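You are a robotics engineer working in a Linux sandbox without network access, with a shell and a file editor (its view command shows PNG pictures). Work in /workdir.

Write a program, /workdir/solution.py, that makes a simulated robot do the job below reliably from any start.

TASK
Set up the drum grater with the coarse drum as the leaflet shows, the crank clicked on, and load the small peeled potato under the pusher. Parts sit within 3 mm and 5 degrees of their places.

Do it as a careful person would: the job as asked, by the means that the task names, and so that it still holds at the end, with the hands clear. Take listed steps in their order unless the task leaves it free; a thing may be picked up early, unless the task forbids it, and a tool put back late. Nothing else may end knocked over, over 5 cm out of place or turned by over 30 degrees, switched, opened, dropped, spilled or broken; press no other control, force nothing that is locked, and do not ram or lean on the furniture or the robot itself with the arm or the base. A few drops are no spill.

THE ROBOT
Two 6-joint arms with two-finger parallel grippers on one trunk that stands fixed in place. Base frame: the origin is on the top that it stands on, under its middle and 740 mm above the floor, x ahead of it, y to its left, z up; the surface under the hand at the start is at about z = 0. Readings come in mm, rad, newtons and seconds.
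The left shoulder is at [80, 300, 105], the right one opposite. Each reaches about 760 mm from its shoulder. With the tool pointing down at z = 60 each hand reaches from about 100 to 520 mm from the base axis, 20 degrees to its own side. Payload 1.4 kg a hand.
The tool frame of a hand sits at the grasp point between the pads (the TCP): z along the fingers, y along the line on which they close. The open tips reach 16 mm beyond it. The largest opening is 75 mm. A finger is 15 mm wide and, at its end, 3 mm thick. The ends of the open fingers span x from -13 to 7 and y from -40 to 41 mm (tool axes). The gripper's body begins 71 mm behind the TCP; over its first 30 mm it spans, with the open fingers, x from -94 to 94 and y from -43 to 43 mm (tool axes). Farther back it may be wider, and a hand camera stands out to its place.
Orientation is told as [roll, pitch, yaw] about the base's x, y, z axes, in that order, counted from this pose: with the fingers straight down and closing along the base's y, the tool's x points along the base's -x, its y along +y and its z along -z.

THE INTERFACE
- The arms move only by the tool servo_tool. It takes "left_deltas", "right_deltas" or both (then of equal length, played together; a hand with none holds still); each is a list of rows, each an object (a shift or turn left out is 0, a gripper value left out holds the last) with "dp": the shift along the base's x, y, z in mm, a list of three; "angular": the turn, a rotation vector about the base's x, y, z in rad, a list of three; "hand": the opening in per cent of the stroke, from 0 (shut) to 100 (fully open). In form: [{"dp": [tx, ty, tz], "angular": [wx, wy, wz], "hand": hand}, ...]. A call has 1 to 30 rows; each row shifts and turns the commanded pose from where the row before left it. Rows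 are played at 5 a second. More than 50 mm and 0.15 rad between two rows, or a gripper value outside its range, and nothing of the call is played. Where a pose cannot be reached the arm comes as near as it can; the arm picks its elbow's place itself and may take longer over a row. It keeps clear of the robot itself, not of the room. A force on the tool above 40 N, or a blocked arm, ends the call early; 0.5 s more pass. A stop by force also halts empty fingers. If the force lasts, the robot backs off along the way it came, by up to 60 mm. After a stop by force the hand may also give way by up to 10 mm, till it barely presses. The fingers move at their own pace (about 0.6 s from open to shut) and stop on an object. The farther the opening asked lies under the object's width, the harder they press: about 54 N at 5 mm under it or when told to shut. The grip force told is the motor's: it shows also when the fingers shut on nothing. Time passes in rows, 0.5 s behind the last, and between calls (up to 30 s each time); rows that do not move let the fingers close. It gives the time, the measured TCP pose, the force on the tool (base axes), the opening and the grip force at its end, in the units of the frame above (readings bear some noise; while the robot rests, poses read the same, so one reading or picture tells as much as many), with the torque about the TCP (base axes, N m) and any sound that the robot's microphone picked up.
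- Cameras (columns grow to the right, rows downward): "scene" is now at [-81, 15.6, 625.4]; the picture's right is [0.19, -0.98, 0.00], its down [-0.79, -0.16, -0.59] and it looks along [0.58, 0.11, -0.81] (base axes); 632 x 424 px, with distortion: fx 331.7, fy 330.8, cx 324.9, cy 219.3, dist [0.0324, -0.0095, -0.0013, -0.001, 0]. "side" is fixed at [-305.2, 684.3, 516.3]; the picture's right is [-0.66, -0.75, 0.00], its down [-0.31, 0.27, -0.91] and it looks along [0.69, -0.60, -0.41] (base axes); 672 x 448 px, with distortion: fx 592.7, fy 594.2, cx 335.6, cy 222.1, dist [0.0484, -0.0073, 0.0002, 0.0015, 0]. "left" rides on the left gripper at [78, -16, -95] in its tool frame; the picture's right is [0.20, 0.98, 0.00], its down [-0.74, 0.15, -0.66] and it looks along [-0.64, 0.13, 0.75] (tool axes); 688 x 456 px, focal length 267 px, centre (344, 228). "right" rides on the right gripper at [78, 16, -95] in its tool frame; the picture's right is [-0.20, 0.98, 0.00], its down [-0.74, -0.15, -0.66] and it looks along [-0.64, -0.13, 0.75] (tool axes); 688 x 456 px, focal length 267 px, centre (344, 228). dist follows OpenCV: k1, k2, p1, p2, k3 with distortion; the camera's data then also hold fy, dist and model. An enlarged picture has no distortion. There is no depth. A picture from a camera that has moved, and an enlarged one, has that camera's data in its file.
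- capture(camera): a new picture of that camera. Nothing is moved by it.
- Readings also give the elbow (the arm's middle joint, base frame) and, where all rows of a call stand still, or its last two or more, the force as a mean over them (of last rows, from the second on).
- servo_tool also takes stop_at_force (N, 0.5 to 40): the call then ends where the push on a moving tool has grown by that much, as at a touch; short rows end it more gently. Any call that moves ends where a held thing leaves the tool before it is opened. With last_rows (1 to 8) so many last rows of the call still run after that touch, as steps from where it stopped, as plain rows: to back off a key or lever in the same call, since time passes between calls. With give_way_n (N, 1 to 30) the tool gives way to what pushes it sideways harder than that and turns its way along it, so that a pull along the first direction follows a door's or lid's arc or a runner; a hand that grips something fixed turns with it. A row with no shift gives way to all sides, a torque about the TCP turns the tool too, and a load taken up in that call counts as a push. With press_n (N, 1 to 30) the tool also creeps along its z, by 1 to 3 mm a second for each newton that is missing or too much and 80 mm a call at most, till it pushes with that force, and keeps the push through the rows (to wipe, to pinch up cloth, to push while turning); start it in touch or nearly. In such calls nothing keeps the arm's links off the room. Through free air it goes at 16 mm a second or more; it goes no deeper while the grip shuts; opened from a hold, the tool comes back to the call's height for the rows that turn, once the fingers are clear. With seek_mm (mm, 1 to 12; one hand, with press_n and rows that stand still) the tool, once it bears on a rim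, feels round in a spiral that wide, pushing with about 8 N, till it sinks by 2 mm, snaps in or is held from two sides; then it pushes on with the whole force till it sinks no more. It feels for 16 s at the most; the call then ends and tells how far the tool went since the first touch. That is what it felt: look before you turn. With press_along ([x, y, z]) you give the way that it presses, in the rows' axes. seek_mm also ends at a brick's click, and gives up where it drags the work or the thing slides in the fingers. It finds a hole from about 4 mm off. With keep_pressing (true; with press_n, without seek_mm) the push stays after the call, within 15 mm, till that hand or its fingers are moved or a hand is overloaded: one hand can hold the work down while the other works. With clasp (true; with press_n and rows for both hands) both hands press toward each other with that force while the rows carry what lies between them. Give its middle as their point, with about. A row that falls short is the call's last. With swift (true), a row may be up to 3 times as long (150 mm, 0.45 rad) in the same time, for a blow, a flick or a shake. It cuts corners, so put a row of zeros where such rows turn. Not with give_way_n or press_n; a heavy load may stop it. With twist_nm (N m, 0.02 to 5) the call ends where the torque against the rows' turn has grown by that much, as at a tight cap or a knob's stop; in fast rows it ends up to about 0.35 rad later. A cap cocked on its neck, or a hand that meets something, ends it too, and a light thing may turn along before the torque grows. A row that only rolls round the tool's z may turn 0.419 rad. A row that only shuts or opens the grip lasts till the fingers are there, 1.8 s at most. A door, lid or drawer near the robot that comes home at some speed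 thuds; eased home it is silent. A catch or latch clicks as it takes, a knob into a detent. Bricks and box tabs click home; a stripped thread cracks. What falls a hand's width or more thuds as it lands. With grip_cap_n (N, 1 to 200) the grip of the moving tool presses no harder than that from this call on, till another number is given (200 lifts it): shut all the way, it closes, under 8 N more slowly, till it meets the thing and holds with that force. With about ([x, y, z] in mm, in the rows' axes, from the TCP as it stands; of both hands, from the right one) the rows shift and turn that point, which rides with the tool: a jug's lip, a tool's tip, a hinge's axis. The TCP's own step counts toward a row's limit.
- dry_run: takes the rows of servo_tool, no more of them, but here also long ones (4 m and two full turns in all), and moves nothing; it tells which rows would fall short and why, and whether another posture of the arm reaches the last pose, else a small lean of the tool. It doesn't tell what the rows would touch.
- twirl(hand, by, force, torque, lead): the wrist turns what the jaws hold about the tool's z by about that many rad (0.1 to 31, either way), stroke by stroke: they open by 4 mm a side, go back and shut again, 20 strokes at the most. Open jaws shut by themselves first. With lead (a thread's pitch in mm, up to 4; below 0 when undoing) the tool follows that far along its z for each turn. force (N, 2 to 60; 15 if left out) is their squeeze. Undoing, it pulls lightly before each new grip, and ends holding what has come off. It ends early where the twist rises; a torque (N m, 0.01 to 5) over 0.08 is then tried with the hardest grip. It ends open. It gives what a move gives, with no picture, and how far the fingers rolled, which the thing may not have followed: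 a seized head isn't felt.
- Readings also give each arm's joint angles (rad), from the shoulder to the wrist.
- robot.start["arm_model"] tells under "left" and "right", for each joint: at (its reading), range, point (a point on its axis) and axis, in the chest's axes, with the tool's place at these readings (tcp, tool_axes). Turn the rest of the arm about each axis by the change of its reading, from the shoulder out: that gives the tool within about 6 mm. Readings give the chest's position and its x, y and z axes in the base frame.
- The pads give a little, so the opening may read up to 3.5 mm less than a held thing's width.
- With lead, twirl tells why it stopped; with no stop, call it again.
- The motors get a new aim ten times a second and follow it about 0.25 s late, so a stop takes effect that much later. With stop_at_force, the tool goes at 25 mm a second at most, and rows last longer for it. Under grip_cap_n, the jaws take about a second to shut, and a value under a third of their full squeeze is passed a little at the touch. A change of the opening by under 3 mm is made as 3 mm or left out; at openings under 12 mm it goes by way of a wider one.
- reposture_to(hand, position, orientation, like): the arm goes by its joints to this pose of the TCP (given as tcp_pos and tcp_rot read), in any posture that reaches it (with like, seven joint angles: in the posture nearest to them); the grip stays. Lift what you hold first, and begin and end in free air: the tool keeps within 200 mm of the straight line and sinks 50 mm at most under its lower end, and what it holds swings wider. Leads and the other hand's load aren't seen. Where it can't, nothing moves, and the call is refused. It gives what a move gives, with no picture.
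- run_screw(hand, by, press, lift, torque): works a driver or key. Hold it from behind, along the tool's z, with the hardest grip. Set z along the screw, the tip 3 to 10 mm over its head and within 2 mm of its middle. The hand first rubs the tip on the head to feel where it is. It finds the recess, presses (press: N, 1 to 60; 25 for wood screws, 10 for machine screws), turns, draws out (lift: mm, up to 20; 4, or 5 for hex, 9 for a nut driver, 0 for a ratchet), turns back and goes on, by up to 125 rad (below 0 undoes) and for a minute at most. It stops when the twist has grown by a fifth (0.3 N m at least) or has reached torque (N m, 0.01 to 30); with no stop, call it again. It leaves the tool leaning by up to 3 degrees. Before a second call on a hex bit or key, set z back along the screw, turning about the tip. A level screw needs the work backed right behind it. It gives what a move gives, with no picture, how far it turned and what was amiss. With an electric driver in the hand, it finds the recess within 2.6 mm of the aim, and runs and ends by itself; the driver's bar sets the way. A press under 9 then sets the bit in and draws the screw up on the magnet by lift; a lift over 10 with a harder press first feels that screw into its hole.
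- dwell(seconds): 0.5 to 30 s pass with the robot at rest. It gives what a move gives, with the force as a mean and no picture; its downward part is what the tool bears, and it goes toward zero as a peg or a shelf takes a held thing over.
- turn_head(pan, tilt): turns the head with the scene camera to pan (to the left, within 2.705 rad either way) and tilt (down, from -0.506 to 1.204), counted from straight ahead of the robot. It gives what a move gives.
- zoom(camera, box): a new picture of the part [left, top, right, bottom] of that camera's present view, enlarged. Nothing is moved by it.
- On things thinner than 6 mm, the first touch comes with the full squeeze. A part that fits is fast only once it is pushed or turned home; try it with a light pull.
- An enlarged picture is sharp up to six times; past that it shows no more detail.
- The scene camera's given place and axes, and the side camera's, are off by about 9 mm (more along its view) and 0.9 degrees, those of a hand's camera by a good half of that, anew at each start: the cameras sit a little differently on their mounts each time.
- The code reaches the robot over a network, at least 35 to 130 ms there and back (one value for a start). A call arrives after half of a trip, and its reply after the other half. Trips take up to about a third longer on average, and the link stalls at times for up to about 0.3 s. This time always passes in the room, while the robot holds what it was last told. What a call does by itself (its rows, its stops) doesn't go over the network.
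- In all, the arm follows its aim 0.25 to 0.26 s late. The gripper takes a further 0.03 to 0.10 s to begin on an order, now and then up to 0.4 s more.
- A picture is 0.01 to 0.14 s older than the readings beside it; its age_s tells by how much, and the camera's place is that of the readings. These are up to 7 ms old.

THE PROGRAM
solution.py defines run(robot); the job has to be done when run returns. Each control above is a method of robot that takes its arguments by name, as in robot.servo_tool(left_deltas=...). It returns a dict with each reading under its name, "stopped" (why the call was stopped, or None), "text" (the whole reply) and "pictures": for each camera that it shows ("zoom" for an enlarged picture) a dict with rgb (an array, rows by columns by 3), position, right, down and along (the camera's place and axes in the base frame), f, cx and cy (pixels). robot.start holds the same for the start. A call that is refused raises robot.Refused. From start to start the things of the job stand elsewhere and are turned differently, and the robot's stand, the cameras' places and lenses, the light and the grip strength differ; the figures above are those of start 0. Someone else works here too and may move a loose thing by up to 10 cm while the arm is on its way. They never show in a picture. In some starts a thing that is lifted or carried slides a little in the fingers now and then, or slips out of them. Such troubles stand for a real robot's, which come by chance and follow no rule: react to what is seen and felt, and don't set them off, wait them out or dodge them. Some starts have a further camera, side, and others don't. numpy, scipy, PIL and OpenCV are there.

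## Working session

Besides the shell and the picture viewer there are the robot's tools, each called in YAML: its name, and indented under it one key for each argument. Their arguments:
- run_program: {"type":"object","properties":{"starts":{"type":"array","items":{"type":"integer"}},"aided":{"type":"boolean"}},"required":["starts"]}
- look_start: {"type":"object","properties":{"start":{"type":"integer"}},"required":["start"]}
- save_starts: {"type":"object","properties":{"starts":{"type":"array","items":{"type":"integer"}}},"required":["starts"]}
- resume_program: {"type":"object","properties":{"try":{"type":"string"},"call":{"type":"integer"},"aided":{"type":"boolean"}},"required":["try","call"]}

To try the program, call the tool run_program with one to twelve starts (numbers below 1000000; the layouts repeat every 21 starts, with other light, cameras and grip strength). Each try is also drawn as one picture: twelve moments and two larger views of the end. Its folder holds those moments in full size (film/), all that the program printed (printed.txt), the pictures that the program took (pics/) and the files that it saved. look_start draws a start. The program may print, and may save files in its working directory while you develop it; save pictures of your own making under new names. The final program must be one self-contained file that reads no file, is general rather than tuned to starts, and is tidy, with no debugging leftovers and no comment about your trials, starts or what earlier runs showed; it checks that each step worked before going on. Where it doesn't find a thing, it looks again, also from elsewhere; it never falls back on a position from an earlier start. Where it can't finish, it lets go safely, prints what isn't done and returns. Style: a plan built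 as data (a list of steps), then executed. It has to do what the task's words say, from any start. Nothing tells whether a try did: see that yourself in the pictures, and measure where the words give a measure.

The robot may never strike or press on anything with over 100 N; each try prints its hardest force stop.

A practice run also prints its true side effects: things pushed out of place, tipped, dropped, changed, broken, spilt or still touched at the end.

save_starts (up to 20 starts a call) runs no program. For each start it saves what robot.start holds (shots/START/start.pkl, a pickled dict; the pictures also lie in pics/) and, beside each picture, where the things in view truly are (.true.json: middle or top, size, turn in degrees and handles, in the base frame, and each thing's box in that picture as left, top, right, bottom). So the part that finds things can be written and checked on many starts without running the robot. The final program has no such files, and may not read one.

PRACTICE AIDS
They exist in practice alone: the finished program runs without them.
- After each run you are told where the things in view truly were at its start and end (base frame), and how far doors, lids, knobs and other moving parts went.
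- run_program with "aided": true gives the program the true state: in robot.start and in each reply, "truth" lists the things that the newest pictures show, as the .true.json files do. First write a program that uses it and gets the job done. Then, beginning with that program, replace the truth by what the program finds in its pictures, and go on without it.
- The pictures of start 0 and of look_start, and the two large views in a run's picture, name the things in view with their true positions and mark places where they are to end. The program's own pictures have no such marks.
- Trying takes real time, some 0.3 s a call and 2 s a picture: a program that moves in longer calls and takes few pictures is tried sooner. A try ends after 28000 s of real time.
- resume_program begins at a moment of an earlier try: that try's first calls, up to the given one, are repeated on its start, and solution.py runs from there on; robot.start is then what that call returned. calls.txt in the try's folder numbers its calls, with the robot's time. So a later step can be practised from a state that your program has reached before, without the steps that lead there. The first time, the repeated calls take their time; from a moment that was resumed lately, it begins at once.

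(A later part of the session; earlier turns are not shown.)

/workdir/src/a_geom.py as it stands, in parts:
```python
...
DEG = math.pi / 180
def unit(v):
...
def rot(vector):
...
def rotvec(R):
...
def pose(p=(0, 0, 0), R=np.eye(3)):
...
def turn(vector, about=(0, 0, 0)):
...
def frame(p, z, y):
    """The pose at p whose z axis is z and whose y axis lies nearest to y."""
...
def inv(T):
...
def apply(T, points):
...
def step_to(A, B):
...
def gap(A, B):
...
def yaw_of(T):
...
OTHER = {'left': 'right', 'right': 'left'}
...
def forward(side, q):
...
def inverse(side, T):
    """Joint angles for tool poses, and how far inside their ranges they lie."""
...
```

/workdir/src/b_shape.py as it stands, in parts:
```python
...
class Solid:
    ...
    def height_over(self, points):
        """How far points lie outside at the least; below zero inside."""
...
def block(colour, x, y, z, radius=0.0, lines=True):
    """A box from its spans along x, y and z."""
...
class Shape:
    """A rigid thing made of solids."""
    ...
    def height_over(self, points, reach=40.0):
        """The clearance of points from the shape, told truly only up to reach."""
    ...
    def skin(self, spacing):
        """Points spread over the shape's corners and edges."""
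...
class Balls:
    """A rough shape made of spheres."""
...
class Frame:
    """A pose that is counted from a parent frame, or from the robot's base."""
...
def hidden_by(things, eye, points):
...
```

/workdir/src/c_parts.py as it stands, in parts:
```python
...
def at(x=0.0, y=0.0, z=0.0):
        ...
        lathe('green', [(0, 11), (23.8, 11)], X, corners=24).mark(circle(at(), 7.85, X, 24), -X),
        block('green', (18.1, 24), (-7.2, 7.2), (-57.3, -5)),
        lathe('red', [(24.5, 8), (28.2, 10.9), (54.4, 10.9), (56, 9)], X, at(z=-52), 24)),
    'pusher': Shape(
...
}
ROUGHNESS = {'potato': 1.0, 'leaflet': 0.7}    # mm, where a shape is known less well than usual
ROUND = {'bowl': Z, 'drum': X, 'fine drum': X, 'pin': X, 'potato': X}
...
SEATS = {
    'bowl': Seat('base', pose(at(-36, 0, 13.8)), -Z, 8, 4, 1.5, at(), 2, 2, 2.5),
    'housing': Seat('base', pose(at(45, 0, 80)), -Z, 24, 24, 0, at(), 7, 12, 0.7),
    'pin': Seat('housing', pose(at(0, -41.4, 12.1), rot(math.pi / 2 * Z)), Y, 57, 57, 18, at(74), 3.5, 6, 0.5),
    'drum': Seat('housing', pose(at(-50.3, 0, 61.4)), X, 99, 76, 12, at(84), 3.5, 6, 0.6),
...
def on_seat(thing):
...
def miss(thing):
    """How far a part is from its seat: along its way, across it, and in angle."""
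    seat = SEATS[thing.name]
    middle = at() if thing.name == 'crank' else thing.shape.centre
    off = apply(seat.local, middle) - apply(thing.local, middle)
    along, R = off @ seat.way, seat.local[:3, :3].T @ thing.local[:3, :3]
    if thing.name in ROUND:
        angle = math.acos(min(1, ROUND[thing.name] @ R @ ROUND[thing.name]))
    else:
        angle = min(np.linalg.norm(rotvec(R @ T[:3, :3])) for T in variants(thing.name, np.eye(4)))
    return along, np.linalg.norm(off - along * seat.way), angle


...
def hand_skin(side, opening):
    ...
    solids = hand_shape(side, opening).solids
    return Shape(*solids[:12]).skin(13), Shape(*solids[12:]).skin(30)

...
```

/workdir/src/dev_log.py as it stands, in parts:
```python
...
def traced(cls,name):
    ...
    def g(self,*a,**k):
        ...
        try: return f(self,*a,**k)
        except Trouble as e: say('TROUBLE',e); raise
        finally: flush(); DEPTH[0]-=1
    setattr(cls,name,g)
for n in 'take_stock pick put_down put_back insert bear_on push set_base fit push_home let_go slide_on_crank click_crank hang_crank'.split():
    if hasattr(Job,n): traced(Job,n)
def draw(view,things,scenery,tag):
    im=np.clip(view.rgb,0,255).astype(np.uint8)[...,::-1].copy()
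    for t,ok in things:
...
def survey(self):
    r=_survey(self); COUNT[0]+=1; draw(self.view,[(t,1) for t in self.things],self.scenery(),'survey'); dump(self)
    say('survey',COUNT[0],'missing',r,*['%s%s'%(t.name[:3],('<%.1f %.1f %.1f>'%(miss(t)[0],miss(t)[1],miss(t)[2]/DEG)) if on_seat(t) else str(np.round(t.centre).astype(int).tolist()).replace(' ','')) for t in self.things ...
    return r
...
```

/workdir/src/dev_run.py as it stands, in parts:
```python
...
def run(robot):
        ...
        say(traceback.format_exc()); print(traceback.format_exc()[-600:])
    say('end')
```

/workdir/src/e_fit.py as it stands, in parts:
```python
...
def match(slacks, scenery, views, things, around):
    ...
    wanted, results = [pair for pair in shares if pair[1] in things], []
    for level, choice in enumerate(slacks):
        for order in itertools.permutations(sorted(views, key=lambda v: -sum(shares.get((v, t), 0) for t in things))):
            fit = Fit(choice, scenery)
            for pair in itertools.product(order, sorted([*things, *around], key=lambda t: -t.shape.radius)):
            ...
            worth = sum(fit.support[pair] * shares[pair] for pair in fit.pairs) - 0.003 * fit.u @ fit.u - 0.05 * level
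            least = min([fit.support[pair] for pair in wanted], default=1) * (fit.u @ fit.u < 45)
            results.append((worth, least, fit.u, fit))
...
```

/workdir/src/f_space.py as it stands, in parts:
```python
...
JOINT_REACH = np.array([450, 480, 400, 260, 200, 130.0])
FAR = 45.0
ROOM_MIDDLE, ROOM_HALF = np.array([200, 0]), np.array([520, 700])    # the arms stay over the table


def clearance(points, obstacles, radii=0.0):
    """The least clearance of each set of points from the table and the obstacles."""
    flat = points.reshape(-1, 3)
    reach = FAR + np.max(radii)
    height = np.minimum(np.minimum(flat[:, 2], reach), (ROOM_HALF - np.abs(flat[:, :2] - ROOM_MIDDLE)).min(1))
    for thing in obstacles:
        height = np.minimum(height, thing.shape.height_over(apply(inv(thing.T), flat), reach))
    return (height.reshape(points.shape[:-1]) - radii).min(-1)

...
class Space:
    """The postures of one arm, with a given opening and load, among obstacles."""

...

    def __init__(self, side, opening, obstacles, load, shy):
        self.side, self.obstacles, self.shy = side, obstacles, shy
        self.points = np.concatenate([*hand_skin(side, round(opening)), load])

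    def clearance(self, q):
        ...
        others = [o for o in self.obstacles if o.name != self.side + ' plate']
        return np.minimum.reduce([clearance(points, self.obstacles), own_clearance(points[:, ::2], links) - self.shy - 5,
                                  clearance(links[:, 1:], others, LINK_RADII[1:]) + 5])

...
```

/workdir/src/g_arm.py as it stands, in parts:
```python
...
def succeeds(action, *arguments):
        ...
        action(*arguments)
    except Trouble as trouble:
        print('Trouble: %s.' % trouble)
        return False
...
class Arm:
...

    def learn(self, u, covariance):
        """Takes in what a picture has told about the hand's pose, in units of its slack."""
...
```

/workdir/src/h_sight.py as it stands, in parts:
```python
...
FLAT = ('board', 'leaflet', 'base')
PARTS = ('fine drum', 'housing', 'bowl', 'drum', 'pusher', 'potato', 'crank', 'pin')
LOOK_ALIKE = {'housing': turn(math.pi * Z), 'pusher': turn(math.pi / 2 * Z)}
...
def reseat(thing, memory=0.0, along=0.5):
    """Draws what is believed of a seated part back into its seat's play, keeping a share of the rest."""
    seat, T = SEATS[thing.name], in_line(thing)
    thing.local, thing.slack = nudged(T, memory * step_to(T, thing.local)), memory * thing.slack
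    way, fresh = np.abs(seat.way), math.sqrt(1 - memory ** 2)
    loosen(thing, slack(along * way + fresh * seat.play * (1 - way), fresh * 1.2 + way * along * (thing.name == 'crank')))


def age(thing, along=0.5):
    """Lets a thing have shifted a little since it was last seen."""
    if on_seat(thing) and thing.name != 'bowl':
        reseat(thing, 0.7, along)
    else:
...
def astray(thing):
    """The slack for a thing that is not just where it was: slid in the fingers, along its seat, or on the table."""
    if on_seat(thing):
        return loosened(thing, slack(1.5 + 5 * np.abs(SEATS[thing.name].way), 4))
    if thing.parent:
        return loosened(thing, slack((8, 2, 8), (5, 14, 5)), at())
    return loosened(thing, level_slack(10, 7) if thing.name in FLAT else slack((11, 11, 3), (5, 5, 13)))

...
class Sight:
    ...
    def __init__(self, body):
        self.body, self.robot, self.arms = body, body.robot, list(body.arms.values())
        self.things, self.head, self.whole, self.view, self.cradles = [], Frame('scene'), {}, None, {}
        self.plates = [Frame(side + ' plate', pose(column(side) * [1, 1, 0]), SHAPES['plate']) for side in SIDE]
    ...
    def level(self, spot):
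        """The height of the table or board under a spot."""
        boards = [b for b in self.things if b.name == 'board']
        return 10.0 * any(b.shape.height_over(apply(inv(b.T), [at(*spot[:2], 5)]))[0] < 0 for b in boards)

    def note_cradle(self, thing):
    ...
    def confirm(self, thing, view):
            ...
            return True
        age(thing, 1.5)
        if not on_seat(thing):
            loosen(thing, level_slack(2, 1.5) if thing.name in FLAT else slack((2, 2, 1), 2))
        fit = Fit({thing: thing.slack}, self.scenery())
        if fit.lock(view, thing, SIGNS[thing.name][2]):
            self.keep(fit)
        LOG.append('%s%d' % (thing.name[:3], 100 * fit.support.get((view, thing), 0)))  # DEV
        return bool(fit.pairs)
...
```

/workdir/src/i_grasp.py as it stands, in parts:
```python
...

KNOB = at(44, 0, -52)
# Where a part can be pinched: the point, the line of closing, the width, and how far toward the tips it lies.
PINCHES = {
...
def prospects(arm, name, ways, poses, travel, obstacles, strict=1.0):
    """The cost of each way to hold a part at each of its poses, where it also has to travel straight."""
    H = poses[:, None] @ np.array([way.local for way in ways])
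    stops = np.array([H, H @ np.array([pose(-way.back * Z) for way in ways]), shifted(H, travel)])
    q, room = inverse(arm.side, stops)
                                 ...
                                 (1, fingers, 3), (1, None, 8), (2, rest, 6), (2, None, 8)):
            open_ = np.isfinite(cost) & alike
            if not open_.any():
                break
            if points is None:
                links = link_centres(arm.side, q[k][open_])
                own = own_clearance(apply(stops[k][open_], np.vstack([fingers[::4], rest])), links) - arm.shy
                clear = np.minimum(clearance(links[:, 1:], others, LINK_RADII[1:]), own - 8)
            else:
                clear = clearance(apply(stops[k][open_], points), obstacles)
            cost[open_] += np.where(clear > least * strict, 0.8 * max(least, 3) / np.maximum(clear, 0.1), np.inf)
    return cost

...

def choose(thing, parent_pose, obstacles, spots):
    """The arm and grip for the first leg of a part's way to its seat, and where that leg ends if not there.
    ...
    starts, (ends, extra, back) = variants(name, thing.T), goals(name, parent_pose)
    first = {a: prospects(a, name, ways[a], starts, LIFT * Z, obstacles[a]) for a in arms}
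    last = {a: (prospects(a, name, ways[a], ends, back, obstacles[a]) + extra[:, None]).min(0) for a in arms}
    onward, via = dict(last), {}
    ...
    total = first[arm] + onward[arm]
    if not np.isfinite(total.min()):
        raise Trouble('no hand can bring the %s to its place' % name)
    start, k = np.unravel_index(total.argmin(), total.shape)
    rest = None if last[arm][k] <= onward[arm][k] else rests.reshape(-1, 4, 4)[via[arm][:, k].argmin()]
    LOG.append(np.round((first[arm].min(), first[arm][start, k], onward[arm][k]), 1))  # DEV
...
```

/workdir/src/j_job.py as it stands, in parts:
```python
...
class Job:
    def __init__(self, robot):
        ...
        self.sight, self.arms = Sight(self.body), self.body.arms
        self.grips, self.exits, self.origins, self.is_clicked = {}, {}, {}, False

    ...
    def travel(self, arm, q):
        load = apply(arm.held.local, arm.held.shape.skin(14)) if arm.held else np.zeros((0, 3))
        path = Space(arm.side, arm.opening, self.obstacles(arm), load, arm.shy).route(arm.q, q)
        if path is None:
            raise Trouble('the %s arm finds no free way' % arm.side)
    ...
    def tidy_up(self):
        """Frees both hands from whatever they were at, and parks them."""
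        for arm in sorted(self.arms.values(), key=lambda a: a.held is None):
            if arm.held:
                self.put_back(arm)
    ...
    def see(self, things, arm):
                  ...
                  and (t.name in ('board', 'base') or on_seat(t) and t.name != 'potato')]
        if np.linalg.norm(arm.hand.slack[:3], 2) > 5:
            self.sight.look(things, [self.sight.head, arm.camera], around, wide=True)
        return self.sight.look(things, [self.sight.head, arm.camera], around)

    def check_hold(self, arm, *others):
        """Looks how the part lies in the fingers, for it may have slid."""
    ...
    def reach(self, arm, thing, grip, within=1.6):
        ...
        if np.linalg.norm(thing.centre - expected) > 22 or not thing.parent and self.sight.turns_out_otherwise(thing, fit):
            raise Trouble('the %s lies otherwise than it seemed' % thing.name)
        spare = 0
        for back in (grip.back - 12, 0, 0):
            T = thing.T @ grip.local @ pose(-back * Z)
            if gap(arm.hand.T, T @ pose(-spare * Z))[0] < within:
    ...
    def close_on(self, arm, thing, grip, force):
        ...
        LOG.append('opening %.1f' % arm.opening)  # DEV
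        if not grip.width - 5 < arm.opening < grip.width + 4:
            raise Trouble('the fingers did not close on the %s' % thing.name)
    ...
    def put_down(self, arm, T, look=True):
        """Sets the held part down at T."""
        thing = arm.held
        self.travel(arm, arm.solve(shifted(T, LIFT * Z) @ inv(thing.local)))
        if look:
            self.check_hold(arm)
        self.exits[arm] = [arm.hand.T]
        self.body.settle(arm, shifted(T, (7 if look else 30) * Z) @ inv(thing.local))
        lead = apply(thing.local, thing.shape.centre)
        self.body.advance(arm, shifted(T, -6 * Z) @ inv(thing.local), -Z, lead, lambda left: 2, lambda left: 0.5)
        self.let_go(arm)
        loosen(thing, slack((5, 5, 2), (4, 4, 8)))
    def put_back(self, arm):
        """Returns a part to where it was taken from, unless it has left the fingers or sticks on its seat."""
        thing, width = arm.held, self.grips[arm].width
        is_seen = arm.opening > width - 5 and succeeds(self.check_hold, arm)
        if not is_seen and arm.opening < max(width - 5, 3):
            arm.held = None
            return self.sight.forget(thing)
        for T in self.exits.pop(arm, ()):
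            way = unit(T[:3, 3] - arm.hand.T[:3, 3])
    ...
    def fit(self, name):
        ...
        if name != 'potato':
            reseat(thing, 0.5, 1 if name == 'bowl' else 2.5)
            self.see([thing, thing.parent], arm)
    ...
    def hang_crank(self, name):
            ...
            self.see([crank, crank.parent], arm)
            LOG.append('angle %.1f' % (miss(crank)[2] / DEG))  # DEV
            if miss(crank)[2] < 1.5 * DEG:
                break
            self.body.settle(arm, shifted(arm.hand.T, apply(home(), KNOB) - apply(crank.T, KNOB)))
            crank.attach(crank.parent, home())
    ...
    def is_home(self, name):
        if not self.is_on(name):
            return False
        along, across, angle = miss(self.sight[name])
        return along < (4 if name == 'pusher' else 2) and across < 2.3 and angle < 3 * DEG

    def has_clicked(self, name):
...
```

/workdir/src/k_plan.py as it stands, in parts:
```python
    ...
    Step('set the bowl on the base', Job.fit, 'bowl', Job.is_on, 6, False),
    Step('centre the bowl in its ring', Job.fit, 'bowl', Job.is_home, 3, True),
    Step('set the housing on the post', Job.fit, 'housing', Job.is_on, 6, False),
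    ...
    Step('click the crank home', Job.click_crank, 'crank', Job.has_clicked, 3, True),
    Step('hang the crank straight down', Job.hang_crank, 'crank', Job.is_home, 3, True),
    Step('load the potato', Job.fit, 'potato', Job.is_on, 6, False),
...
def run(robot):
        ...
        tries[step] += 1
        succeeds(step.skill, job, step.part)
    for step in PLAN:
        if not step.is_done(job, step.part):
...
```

View /workdir/view/m.png

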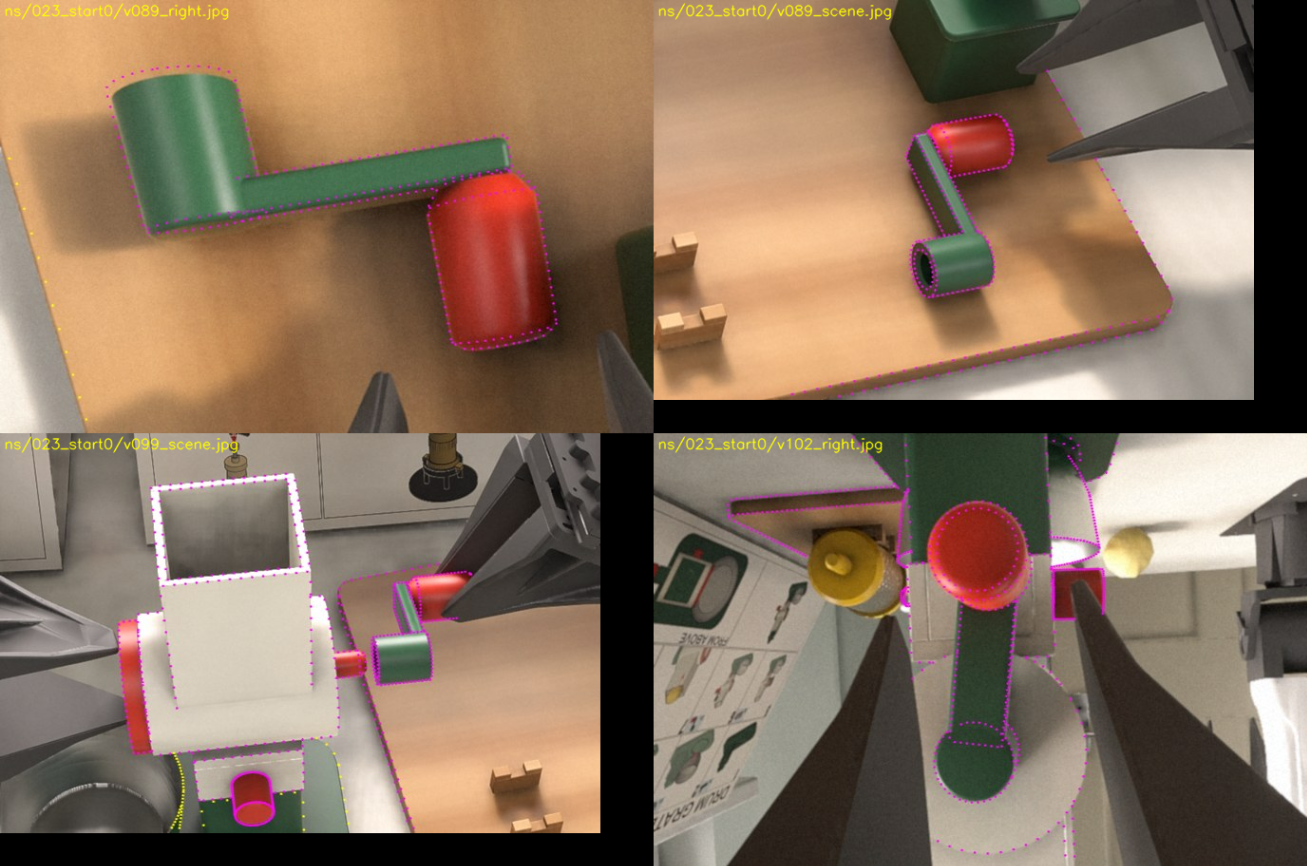

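```bash
cd /workdir/tools; cat > t15.py <<'E'
from lib import *
import pickle
use(globals(),'a_geom','b_shape','c_parts')
run,name=sys.argv[1:3]
for n in sys.argv[3:]:
    st=pickle.load(open('/workdir/runs/%s/state%03d.pkl'%(run,int(n)),'rb'))
    T={k:T for k,T,p in st['things']}
    L=inv(T[SEATS[name].on])@T[name]
    print(n,np.round(step_to(SEATS[name].local,L)*[1,1,1,57.3,57.3,57.3],1),'hou',np.round(step_to(SEATS['housing'].local,inv(T['base'])@T['housing'])*[1,1,1,57.3,57.3,57.3],1),'base',np.round(T['base'][:2,3],1),round(yaw_of(T['base'])/DEG,1), [np.round(forward(s,a[0])[:3,3],1) for s,a in st['arms'].items() if s=='right'])
E
python t15.py 023_start0 crank 100 101 102 104 105 106 107 108 109 111 119 128; cd ..;  python tools/mont.py view/m.png 2 0.95 runs/023_start0/v106_right.jpg runs/023_start0/v107_right.jpg runs/023_start0/v108_right.jpg runs/023_start0/v106_scene.jpg
```

```text
100 [-0.3 -0.5 -0.1 -6.9 -0.1  0.6] hou [ 0.4  0.5 -0.9 -0.2 -0.   0.1] base [295.   33.8] -88.8 [array([  38.1, -579.3,  215.4])]
101 [-0.4 -0.3 -0.2 -8.2 -0.   1.1] hou [ 0.4  0.8 -0.  -0.1 -0.1 -0.6] base [293.3  33.9] -88.0 [array([ 290.1, -137.4,  123.4])]
102 [-0.4 -0.3 -0.2 -8.2 -0.   0.9] hou [ 0.7  0.8  0.1 -0.1 -0.1 -0.5] base [293.3  34.2] -88.0 [array([ 288.9, -127.1,  116.2])]
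104 [-0.5 -0.5 -0.2 -8.2  0.   1.5] hou [ 0.5  0.4  1.1 -0.2 -0.1 -0.2] base [293.  34.] -88.2 [array([290.1, -98.8,  94.5])]
105 [-0.4 -0.1 -0.3 -8.8 -0.2  2.1] hou [ 0.4  0.6  0.7 -0.2 -0.  -0.5] base [293.3  33.8] -88.3 [array([290.3, -99.1,  94.5])]
106 [-0.6  0.3 -0.  -4.7 -0.2  2.3] hou [ 0.3  0.6  0.6 -0.2 -0.   0.5] base [293.2  33.8] -88.4 [array([295.8, -98.6,  93.8])]
107 [-0.9  0.5  0.3 -3.7  0.4  2.1] hou [ 0.3  0.6  0.7 -0.2 -0.   0.7] base [293.2  33.8] -88.6 [array([296.9, -98.6,  93.2])]
108 [-0.5  0.1 -0.3 -2.2 -0.6  1.2] hou [ 0.7  0.9  0.1 -0.2 -0.1  0. ] base [292.9  34.2] -87.9 [array([ 298.1, -136.4,  123.8])]
109 [-0.1  0.2 -0.1 -2.6 -0.4  0.7] hou [ 0.4  0.4 -1.2 -0.2 -0.1  1. ] base [295.2  33.9] -88.9 [array([  37.6, -584. ,  217. ])]
111 [-0.   0.1 -0.  -2.6 -0.4  0.6] hou [ 0.4  0.1 -1.3 -0.2 -0.   1.2] base [295.7  33.9] -89.0 [array([  41.9, -581.9,  217. ])]
119 [-0.9 -0.1  0.2  1.5 -0.8  0.5] hou [ 0.3 -0.1 -1.1 -0.2 -0.   1.2] base [295.7  33.9] -89.0 [array([  40.7, -579.1,  213.3])]
128 [-0.9 -0.2  0.1  2.1 -0.7 -0.1] hou [ 0.4  0.4 -0.7 -0.1 -0.1  1. ] base [294.9  33.9] -88.9 [array([  40.6, -581. ,  216.9])]
```

View /workdir/view/m.png

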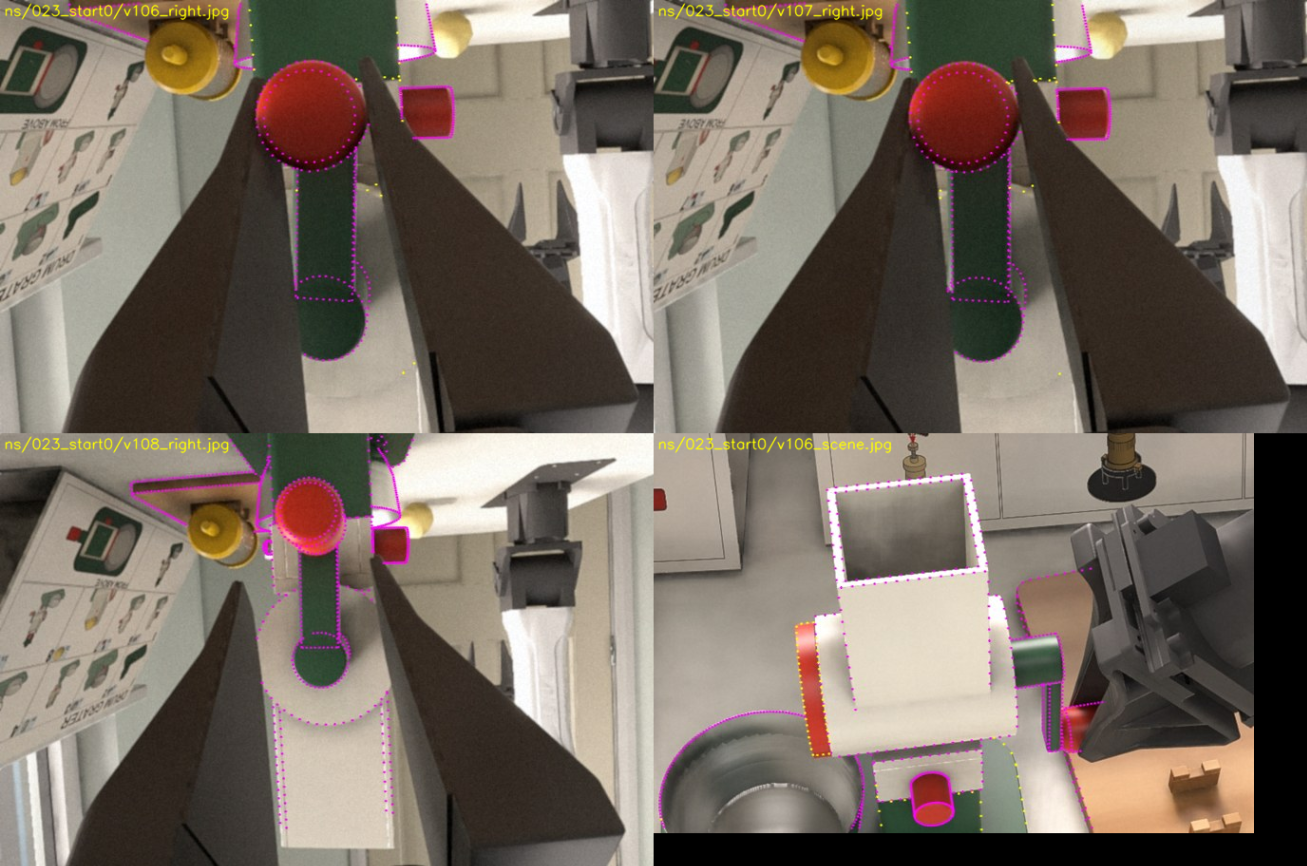

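```bash
cd /workdir; cat > tools/ed.py <<'E'
def sub(f,a,b):
    f='/workdir/src/%s.py'%f; s=open(f).read(); assert s.count(a)==1,(f,s.count(a),a); open(f,'w').write(s.replace(a,b))
E
cd tools; python - <<'E'
from ed import sub
# crank lines
sub('c_parts',"block('green', (18.1, 24), (-7.2, 7.2), (-57.3, -5)),","block('green', (18.1, 23.4), (-7.2, 7.2), (-57.3, -5)),")
sub('c_parts',"[(24.5, 8), (28.2, 10.9), (54.4, 10.9), (56, 9)]","[(24, 7.4), (26.2, 9.8), (28.4, 10.9), (53, 10.9), (54.6, 10.4),\n                      (55.6, 9.5), (56, 8.4)]")
sub('c_parts',"Shape(*solids[12:]).skin(30)","Shape(*solids[12:]).skin(22)")
# match
sub('e_fit',"""        for order in itertools.permutations(sorted(views, key=lambda v: -sum(shares.get((v, t), 0) for t in things))):
""","""        for first in ranked:
            order = sorted(ranked, key=lambda view: view is not first)
""")
sub('e_fit',"""    for level, choice in enumerate(slacks):""","""    ranked = sorted(views, key=lambda view: -sum(shares.get((view, thing), 0) for thing in things))
    for level, choice in enumerate(slacks):""")
sub('e_fit',"[fit.support[pair] for pair in wanted]","[fit.support.get(pair, 0) for pair in wanted]")
# clearance
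sub('f_space','''def clearance(points, obstacles, radii=0.0):
    """The least clearance of each set of points from the table and the obstacles."""
    flat = points.reshape(-1, 3)
    reach = FAR + np.max(radii)''','''def clearance(points, obstacles, shy, radii=0.0):
    """The least clearance of each set of points from the table and the obstacles; the robot's body counts shy larger."""
    flat = points.reshape(-1, 3)
    reach = FAR + np.max(radii)''')
sub('f_space',"""        height = np.minimum(height, thing.shape.height_over(apply(inv(thing.T), flat), reach))
""","""        extra = shy * isinstance(thing.shape, Balls)
        height = np.minimum(height, thing.shape.height_over(apply(inv(thing.T), flat), reach + extra) - extra)
""")
sub('f_space',"""        return np.minimum.reduce([clearance(points, self.obstacles), own_clearance(points[:, ::2], links) - self.shy - 5,
                                  clearance(links[:, 1:], others, LINK_RADII[1:]) + 5])""",
"""        return np.minimum.reduce([clearance(points, self.obstacles, self.shy),
                                  own_clearance(points[:, ::2], links) - self.shy - 5,
                                  clearance(links[:, 1:], others, self.shy + BERTH, LINK_RADII[1:]) + 5])""")
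sub('f_space',"FAR = 45.0\n","FAR = 45.0\nBERTH = 18.0    # the robot refuses to bring its links nearer to each other than about this\n")
sub('i_grasp',"""            open_ = np.isfinite(cost) & alike
            if not open_.any():
                break
            if points is None:
                links = link_centres(arm.side, q[k][open_])
                own = own_clearance(apply(stops[k][open_], np.vstack([fingers[::4], rest])), links) - arm.shy
                clear = np.minimum(clearance(links[:, 1:], others, LINK_RADII[1:]), own - 8)
            else:
                clear = clearance(apply(stops[k][open_], points), obstacles)
            cost[open_] += np.where(clear > least * strict, 0.8 * max(least, 3) / np.maximum(clear, 0.1), np.inf)
""","""            open_ = np.argwhere(np.isfinite(cost) & alike)
            for i, j in (open_[first:first + 600].T for first in range(0, len(open_), 600)):
                if points is None:
                    links = link_centres(arm.side, q[k, i, j])
                    own = own_clearance(apply(stops[k, i, j], np.vstack([fingers[::4], rest[::2]])), links) - arm.shy
                    clear = np.minimum(clearance(links[:, 1:], others, arm.shy + BERTH, LINK_RADII[1:]), own - 8)
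                else:
                    clear = clearance(apply(stops[k, i, j], points), obstacles, arm.shy)
                tight = 1 / np.maximum(clear, 0.1)
                price = 0.8 * max(least, 3) * tight + (points is rest and not k) * (13 * tight) ** 2
                cost[i, j] += np.where(clear > least * strict, price, np.inf)
""")
E
grep -n "clearance(" ../src/*.py | grep -v "def \|own_\|self.clearance"; export OMP_NUM_THREADS=1; (/usr/bin/time -v python t8.py 0,2,4,9,10,11,17 270 2>&1 | grep '^[0-9]\|Maximum res\|Elapsed\|Error' & /usr/bin/time -v python t8.py 1,24,5,6,28,8,12,15,16 255 2>&1 | grep '^[0-9]\|Maximum res\|Elapsed\|Error'; wait)
```

```text
../src/dev_e3.py:33:            ok=ok[sp.clearance(Q[ok])>32]
../src/f_space.py:39:        return np.minimum.reduce([clearance(points, self.obstacles, self.shy),
../src/f_space.py:41:                                  clearance(links[:, 1:], others, self.shy + BERTH, LINK_RADII[1:]) + 5])
../src/i_grasp.py:97:                    clear = np.minimum(clearance(links[:, 1:], others, arm.shy + BERTH, LINK_RADII[1:]), own - 8)
../src/i_grasp.py:99:                    clear = clearance(apply(stops[k, i, j], points), obstacles, arm.shy)
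```

```bash
cd /workdir/tools; export OMP_NUM_THREADS=1; cat >> t8.py <<'E'
  import resource; print('peak MB',resource.getrusage(0).ru_maxrss//1024,'cpu',round(time.process_time()))
E
(python t8.py 0,2,4,9,10,11,17 250 290 2>&1 | tail -16 > /tmp/a.txt & python t8.py 1,24,5,6,28,8,12,15,16 250 2>&1 | tail -12 > /tmp/b.txt; wait); cat /tmp/a.txt /tmp/b.txt
```

```text
0 250.0 32 bow l2.8 hou r2.6 pin l8.3 dru l7.1 cra r4.7 >r10.3 pot l6.4 pus r3.5
0 290.0 32 bow l2.8 hou r2.6 pin l7.7 dru l7.1 cra r4.7 >r8.8 pot l6.4 pus r3.5
2 250.0 22 bow l2.8 hou l2.7 pin l3.6 >r7.5 dru l9.8 cra r8.5 pot l6.3 pus r3.5
2 290.0 22 bow l2.8 hou l2.8 pin r2.9 >l7.4 dru l9.2 cra r8.3 pot l6.3 pus r3.5
4 250.0 27 bow l2.8 hou r1.2 >l2.6 pin l8.8 dru l7.0 cra r8.7 pot l5.4 pus r3.6
4 290.0 27 bow l2.8 hou r1.2 >l2.6 pin l7.8 dru l7.0 cra r8.5 pot l5.4 pus r3.5
9 250.0 26 bow l2.8 hou l2.7 pin l8.5 dru l7.2 cra r8.1 pot l5.4 pus r3.4
9 290.0 26 bow l2.8 hou l2.7 pin l7.4 dru l7.2 cra r7.8 pot l5.4 pus r3.4
10 250.0 27 bow l2.8 hou l2.7 pin l7.8 dru l7.2 cra r8.7 pot l6.4 pus r3.5
10 290.0 27 bow l2.8 hou l2.7 pin l7.1 dru l7.2 cra r8.5 pot l6.4 pus r3.5
11 250.0 27 bow l2.7 hou r2.6 pin l8.2 dru l7.2 cra r9.5 pot l6.1 pus r3.5
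11 290.0 27 bow l2.7 hou r2.6 pin l7.4 dru l7.2 cra r9.3 pot l6.1 pus r3.5
17 250.0 22 bow l2.8 hou l2.6 pin l8.3 dru l7.1 cra r8.4 pot l5.4 pus r3.3
17 290.0 22 bow l2.7 hou l2.7 pin l7.4 dru l7.1 cra r8.2 pot l5.4 pus r3.3
peak MB 460 cpu 117
1 250.0 -126 bow l2.6 hou l2.8 pin r3.6 >l4.0 >l8.7 dru l6.2 cra r9.6 pot l5.8 pus r3.7
24 250.0 -125 bow l2.7 hou l3.2 pin r5.2 >l8.8 dru l6.2 cra r8.7 pot l5.3 pus r3.7
5 250.0 -129 bow l2.7 hou r1.6 >l2.5 pin r5.4 >l8.7 dru l6.3 cra r8.5 pot l5.3
6 250.0 -136 bow l2.6 hou r3.9 >l2.7 pin r4.2 >l8.7 dru l6.2 cra r8.7 pot l5.7 pus r3.8
28 250.0 -139 bow l2.6 hou r1.2 >r1.6 >l2.5 pin r4.3 >l8.7 dru l6.3 cra r10.0 pot l5.4 pus r4.5
8 250.0 -136 bow l2.8 hou r3.0 >r2.2 >l2.6 pin r5.7 >l8.6 dru l6.2 cra r8.5 pot l6.1 pus r3.5
12 250.0 -133 bow l2.8 hou r4.2 >r1.4 >l2.5 pin r5.2 >l8.6 dru l6.2 cra r10.2 pot l5.3 pus r5.1
15 250.0 -127 bow l2.7 hou r2.5 >r3.0 >l2.6 pin r5.7 >l8.6 dru l6.3 cra r8.5 pot l5.4 pus r3.5
16 250.0 -129 bow l2.8 hou l2.6 pin r3.6 >l4.0 >l9.2 dru l6.3 cra r8.5 pot l5.4 pus r4.6
peak MB 462 cpu 200
```

```bash
cd /workdir/tools; python - <<'E'
from ed import sub
sub('i_grasp',"""            open_ = np.argwhere(np.isfinite(cost) & alike)
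            for i, j in (open_[first:first + 600].T for first in range(0, len(open_), 600)):
                if points is None:
                    links = link_centres(arm.side, q[k, i, j])
                    own = own_clearance(apply(stops[k, i, j], np.vstack([fingers[::4], rest[::2]])), links) - arm.shy
                    clear = np.minimum(clearance(links[:, 1:], others, arm.shy + BERTH, LINK_RADII[1:]), own - 8)
                else:
                    clear = clearance(apply(stops[k, i, j], points), obstacles, arm.shy)
                tight = 1 / np.maximum(clear, 0.1)
                price = 0.8 * max(least, 3) * tight + (points is rest and not k) * (13 * tight) ** 2
                cost[i, j] += np.where(clear > least * strict, price, np.inf)
""","""            open_ = np.isfinite(cost) & alike
            if not open_.any():
                break
            if points is None:
                links = link_centres(arm.side, q[k][open_])
                own = own_clearance(apply(stops[k][open_], np.vstack([fingers[::4], rest[::2]])), links) - arm.shy
                clear = np.minimum(clearance(links[:, 1:], others, arm.shy + BERTH, LINK_RADII[1:]), own - 8)
            else:
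                clear = clearance(apply(stops[k][open_], points), obstacles, arm.shy)
            tight = 1 / np.maximum(clear, 0.1)
            price = 0.8 * max(least, 3) * tight + (points is rest and not k) * (13 * tight) ** 2
            cost[open_] += np.where(clear > least * strict, price, np.inf)
""")
sub('i_grasp',"""    H = poses[:, None] @ np.array([way.local for way in ways])
""","""    batch = 4000 // len(ways) + 1
    if len(poses) > batch:
        return np.vstack([prospects(arm, name, ways, poses[k:k + batch], travel, obstacles, strict)
                          for k in range(0, len(poses), batch)])
    H = poses[:, None] @ np.array([way.local for way in ways])
""")
sub('i_grasp',"def choose(thing, parent_pose, obstacles, spots):","def choose(thing, parent_pose, obstacles, spots, strict=1.0):")
sub('i_grasp',"starts, LIFT * Z, obstacles[a]) for a in arms}","starts, LIFT * Z, obstacles[a], strict) for a in arms}")
sub('i_grasp',"ends, back, obstacles[a]) + extra","ends, back, obstacles[a], strict) + extra")
sub('i_grasp',"""    if not np.isfinite(total.min()):
""","""    if not np.isfinite(total.min()):
        if strict > 0.3:
            return choose(thing, parent_pose, obstacles, spots, strict - 0.4)
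""")
# sight
sub('h_sight',"""    seat, T = SEATS[thing.name], in_line(thing)
""","""    seat, T = SEATS[thing.name], in_line(thing)
    if thing.name == 'bowl':
        thing.local, thing.slack = pose(at(*thing.local[:2, 3], seat.local[2, 3])), level_slack(1.5, 0)
        return
""")
sub('h_sight',"""    if on_seat(thing) and thing.name != 'bowl':
        reseat(thing, 0.7, along)""","""    if on_seat(thing):
        reseat(thing, 0.5, along)""")
sub('h_sight',"slack((11, 11, 3), (5, 5, 13))","slack((11, 11, 6), (5, 5, 13))")
sub('h_sight','''        """The height of the table or board under a spot."""
        boards = [b for b in self.things if b.name == 'board']
        return 10.0 * any(b.shape.height_over(apply(inv(b.T), [at(*spot[:2], 5)]))[0] < 0 for b in boards)
''','''        """The height of the table, board or base under a spot."""
        return max([TOPS[t.name] for t in self.things
                    if t.name in TOPS and t.shape.height_over(apply(inv(t.T), [at(*spot[:2], 5)]))[0] < 0], default=0.0)
''')
sub('h_sight',"PARTS = (","TOPS = {'board': 10.0, 'base': 14.5}\nPARTS = (")
sub('h_sight',"""        age(thing, 1.5)
        if not on_seat(thing):
            loosen(thing, level_slack(2, 1.5) if thing.name in FLAT else slack((2, 2, 1), 2))
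        fit = Fit({thing: thing.slack}, self.scenery())
        if fit.lock(view, thing, SIGNS[thing.name][2]):
            self.keep(fit)
""","""        before, is_loose = thing.T, not on_seat(thing) and thing.name not in FLAT
        if on_seat(thing):
            age(thing, 1.5)
        elif not is_loose:
            loosen(thing, level_slack(2, 1.5))
        fit = Fit({thing: slack((3, 3, 0.5), (1, 1, 3)) if is_loose else thing.slack}, self.scenery())
        fit.lock(view, thing, SIGNS[thing.name][2])
        if not is_loose:
            self.keep(fit)
        elif gap(before, thing.T)[0] < 3:
            thing.local = before
        else:
            thing.slack = slack(4, 3)
""")
sub('h_sight',"""        self.things, self.head, self.whole""","""        self.watcher = None
        self.things, self.head, self.whole""") if 0 else None
# arm
sub('g_arm',"""    except Trouble as trouble:
        print('Trouble: %s.' % trouble)""","""    except Exception as trouble:
        print('Trouble: %s.' % trouble)""")
# job
sub('j_job',"self.grips, self.exits, self.origins, self.is_clicked = {}, {}, {}, False","self.grips, self.exits, self.origins, self.watchers, self.is_clicked = {}, {}, {}, [], False")
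sub('j_job','''        """Frees both hands from whatever they were at, and parks them."""
''','''        """Frees both hands from whatever they were at, and parks them."""
        self.watchers = []
''')
sub('j_job',"""        if np.linalg.norm(arm.hand.slack[:3], 2) > 5:
            self.sight.look(things, [self.sight.head, arm.camera], around, wide=True)
        return self.sight.look(things, [self.sight.head, arm.camera], around)
""","""        arms = [*self.watchers, arm]
        cameras = [self.sight.head, *(a.camera for a in arms)]
        if any(np.linalg.norm(a.hand.slack[:3], 2) > 5 for a in arms):
            self.sight.look(things, cameras, around, wide=True)
        return self.sight.look(things, cameras, around)

    def watch(self, arm, end):
        \"\"\"Brings the idle hand to where its camera sees from the side how a held part meets its seat.\"\"\"
        idle, thing, seat = self.arms[OTHER[arm.side]], arm.held, SEATS[arm.held.name]
        parent, head = self.sight[seat.on], self.sight.head.T[:3, 3]
        mouth = apply(parent.T, apply(seat.local, seat.lead) - seat.touch * seat.way)
        poses = np.array([frame(mouth, rot(a * DEG * Z) @ rot(b * DEG * Y) @ X, Z) @ turn(c * DEG * Z) @ pose(-d * Z)
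                          for a in range(0, 360, 15) for b in (0, 15, 30) for c in range(0, 360, 30) for d in (120, 180)])
        way = Grip(np.eye(4), at(), idle.opening, idle.opening, 0, 0)
        busy = [Frame('hand', end, arm.hand.shape), Frame('arm', shape=Balls(link_centres(arm.side, arm.solve(end)), LINK_RADII))]
        cost = prospects(idle, 'base', [way], poses, at(), self.obstacles(idle) + busy, 3)[:, 0]
        marks = np.vstack([apply(t.T, t.shape.skin(12)) for t in (thing, parent)])
        marks = marks[np.argsort(np.linalg.norm(marks - mouth, axis=1))[:70]]
        screens, best = [t for t in self.sight.scenery() if t not in (thing, parent, idle.hand, idle.links)], (0.3, None)
        for k in np.flatnonzero(np.isfinite(cost)):
            eye, q = apply(poses[k], idle.camera.local[:3, 3]), idle.solve(poses[k])
            own = [Frame('hand', poses[k], idle.hand.shape), Frame('arm', shape=Balls(link_centres(idle.side, q), LINK_RADII))]
            shown = 1 - hidden_by(screens, eye, marks).mean() - hidden_by(own, head, marks).mean()
            aside = np.linalg.norm(np.cross(unit(eye - mouth), unit(head - mouth)))
            worth = shown * aside ** 2 - 0.15 * cost[k] - 0.0005 * np.linalg.norm(eye - mouth)
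            best = max(best, (worth, q), key=lambda choice: choice[0])
        LOG.append('watch %.2f of %d' % (best[0], np.isfinite(cost).sum()))  # DEV
        if best[1] is not None and succeeds(self.travel, idle, best[1]):
            self.watchers = [idle]
""")
sub('j_job',"""        self.exits[arm] = [arm.hand.T]
        self.check_hold(arm, parent)
        across,""","""        self.exits[arm] = [arm.hand.T]
        if not backer and seat.play < 2:
            self.watch(arm, hand_at(seat.short))
        self.check_hold(arm, parent)
        across,""")
sub('j_job',"""        thing, width = arm.held, self.grips[arm].width
        is_seen = arm.opening > width - 5 and succeeds(self.check_hold, arm)
        if not is_seen and arm.opening < max(width - 5, 3):
            arm.held = None
            return self.sight.forget(thing)
""","""        thing = arm.held
        self.body.fingers([arm], 0, SQUEEZE.get(thing.name, 200))
        LOG.append('opening %.1f' % arm.opening)  # DEV
        if arm.opening < 2:
            arm.held = None
            return self.sight.forget(thing)
        is_seen = succeeds(self.check_hold, arm)
""")
sub('j_job',"""        if not grip.width - 5 < arm.opening < grip.width + 4:""","""        if not max(grip.width - 5, 2) < arm.opening < grip.width + 5:""")
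sub('j_job',"""            raise Trouble('the %s lies otherwise than it seemed' % thing.name)
""","""            raise Trouble('the %s lies otherwise than it seemed' % thing.name)
        if not np.isfinite(prospects(arm, thing.name, [grip], thing.T[None], at(), self.obstacles(arm, thing), room)):
            raise Trouble('the %s hand has no room at the %s' % (arm.side, thing.name))
""") if 0 else None
sub('j_job',"""        spare = 0
        for back in""","""        rest = apply(thing.T @ grip.local, hand_skin(arm.side, int(grip.opening))[1])
        if clearance(rest, self.obstacles(arm, thing), 0) < 1.5 + 0.3 * np.linalg.norm(thing.centre - expected).clip(0, 12):
            raise Trouble('the %s hand has no room at the %s' % (arm.side, thing.name))
        spare = 0
        for back in""")
sub('j_job',"""            reseat(thing, 0.5, 1 if name == 'bowl' else 2.5)""","""            reseat(thing, 0.5, 2.5)""")
sub('j_job',"""            LOG.append('angle %.1f' % (miss(crank)[2] / DEG))  # DEV
            if miss(crank)[2] < 1.5 * DEG:
                break
""","""            LOG.append('knob off %.1f' % miss(crank)[1])  # DEV
            if miss(crank)[1] < 1.2:
                break
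""")
sub('j_job',"""        if not self.is_on(name):
            return False
        along, across, angle = miss(self.sight[name])
        return along < (4 if name == 'pusher' else 2) and across < 2.3 and angle < 3 * DEG
""","""        return self.is_on(name) and miss(self.sight[name])[0] < (4 if name == 'pusher' else 2)

    def is_in_line(self, name):
        return self.is_on(name) and miss(self.sight[name])[1] < (2.8 if name == 'crank' else 2.3)
""")
sub('k_plan',"Job.fit, 'bowl', Job.is_home, 3, True)","Job.fit, 'bowl', Job.is_in_line, 2, True)")
sub('k_plan',"Job.hang_crank, 'crank', Job.is_home, 3, True)","Job.hang_crank, 'crank', Job.is_in_line, 3, True)")
sub('k_plan',"""        succeeds(step.skill, job, step.part)
""","""        if succeeds(step.skill, job, step.part):
            for arm in job.arms.values():
                arm.shy = 0.0
""")
sub('c_parts',"""    middle = at() if thing.name == 'crank' else thing.shape.centre
    off = apply(seat.local, middle) - apply(thing.local, middle)
    along, R = off @ seat.way, seat.local[:3, :3].T @ thing.local[:3, :3]
    if thing.name in ROUND:
        angle = math.acos(min(1, ROUND[thing.name] @ R @ ROUND[thing.name]))
    else:
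        angle = min(np.linalg.norm(rotvec(R @ T[:3, :3])) for T in variants(thing.name, np.eye(4)))
    return along, np.linalg.norm(off - along * seat.way), angle
""","""    points = [at(), KNOB] if thing.name == 'crank' else [thing.shape.centre] * 2
    first, second = apply(seat.local, points) - apply(thing.local, points)
    return first @ seat.way, np.linalg.norm(np.cross(second, seat.way))
""")
sub('c_parts','"""How far a part is from its seat: along its way, across it, and in angle."""','"""How far a part is from its seat along its way, and across it; the crank\'s hub tells the one, its knob the other."""')
sub('i_grasp',"KNOB = at(44, 0, -52)\n","")
sub('c_parts',"ROUGHNESS = {","KNOB = at(44, 0, -52)\nROUGHNESS = {")
sub('dev_log',"'<%.1f %.1f %.1f>'%(miss(t)[0],miss(t)[1],miss(t)[2]/DEG)","'<%.1f %.1f>'%miss(t)")
sub('dev_log',"        except Trouble as e: say('TROUBLE',e); raise\n","        except Trouble as e:\n            if not hasattr(e,'told'): say('TROUBLE',e)\n            e.told=1; raise\n        except Exception as e:\n            if not hasattr(e,'told'): say('CRASH',traceback.format_exc())\n            e.told=1; raise\n")
sub('dev_run',"    say('end')","    import resource; say('end','MB',resource.getrusage(0).ru_maxrss//1024,'cpu',round(time.process_time()))")
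E
grep -n "miss(.*)\[2\]" ../src/[a-k]_*.py; grep -n "opening" ../runs/015_start0/log.txt | head -3; grep -o '"left_opening[^,]*' ../runs/023_start6/calls.txt | head -2; ./full.sh
```

```text
(no output)
```

```bash
cd /workdir/tools; python - <<'E'
from ed import sub
s=open('/workdir/src/j_job.py').read()
a=s.index("    def watch(self"); b=s.index("    def check_hold")
s=s[:a]+'''    def watch(self, arm, end):
        """Brings the idle hand to where its camera sees from the side how a held part meets its seat."""
        idle, thing, seat = self.arms[OTHER[arm.side]], arm.held, SEATS[arm.held.name]
        parent, head = self.sight[seat.on], self.sight.head.T[:3, 3]
        mouth = apply(parent.T, apply(seat.local, seat.lead) - seat.touch * seat.way)
        q, room = inverse(idle.side, np.array([
            frame(mouth, rot(a * DEG * Z) @ rot(b * DEG * Y) @ X, Z) @ turn(c * DEG * Z) @ pose(-back * Z)
            for a in range(0, 360, 15) for b in (0, 15, 30) for c in range(0, 360, 30) for back in (120, 180)]))
        q = q[room > 0.2]
        q = q[Space(idle, self.obstacles(idle) + arm.ghost(arm.solve(end))).clearance(q) > 35]
        marks = np.vstack([apply(t.T, t.shape.skin(12)) for t in (thing, parent)])
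        marks = marks[np.argsort(np.linalg.norm(marks - mouth, axis=1))[:70]]
        screens = [t for t in self.sight.scenery() if t not in (thing, parent, idle.hand, idle.links)]

        def worth(posture):
            eye = apply(forward(idle.side, posture), idle.camera.local[:3, 3])
            shown = 1 - hidden_by(screens, eye, marks).mean() - hidden_by(idle.ghost(posture), head, marks).mean()
            aside = np.linalg.norm(np.cross(unit(eye - mouth), unit(head - mouth)))
            return shown * aside ** 2 - 0.0005 * np.linalg.norm(eye - mouth) - 0.03 * np.linalg.norm(posture - idle.q)

        best = max(q, key=worth, default=None)
        LOG.append('watch %.2f of %d' % (worth(best) if len(q) else 0, len(q)))  # DEV
        if len(q) and worth(best) > 0.15 and succeeds(self.travel, idle, best):
            self.watchers = [idle]

'''+s[b:]
open('/workdir/src/j_job.py','w').write(s)
sub('j_job',"""        load = apply(arm.held.local, arm.held.shape.skin(14)) if arm.held else np.zeros((0, 3))
        path = Space(arm.side, arm.opening, self.obstacles(arm), load, arm.shy).route(arm.q, q)
""","""        path = Space(arm, self.obstacles(arm)).route(arm.q, q)
""")
sub('f_space',"""    def __init__(self, side, opening, obstacles, load, shy):
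        self.side, self.obstacles, self.shy = side, obstacles, shy
        self.points = np.concatenate([*hand_skin(side, round(opening)), load])
""","""    def __init__(self, arm, obstacles):
        self.side, self.obstacles, self.shy = arm.side, obstacles, arm.shy
        load = [apply(arm.held.local, arm.held.shape.skin(14))] if arm.held else []
        self.points = np.concatenate([*hand_skin(arm.side, round(arm.opening)), *load])
""")
sub('f_space','"""The postures of one arm, with a given opening and load, among obstacles."""','"""The postures of one arm, with its present opening and load, among obstacles."""')
sub('g_arm',"""    def learn(self, u, covariance):""","""    def ghost(self, q):
        \"\"\"The hand and the links as they would stand in another posture.\"\"\"
        return [Frame('hand', forward(self.side, q), self.hand.shape),
                Frame('arm', shape=Balls(link_centres(self.side, q), LINK_RADII))]

    def learn(self, u, covariance):""")
E
./full.sh
```

```text
(no output)
```

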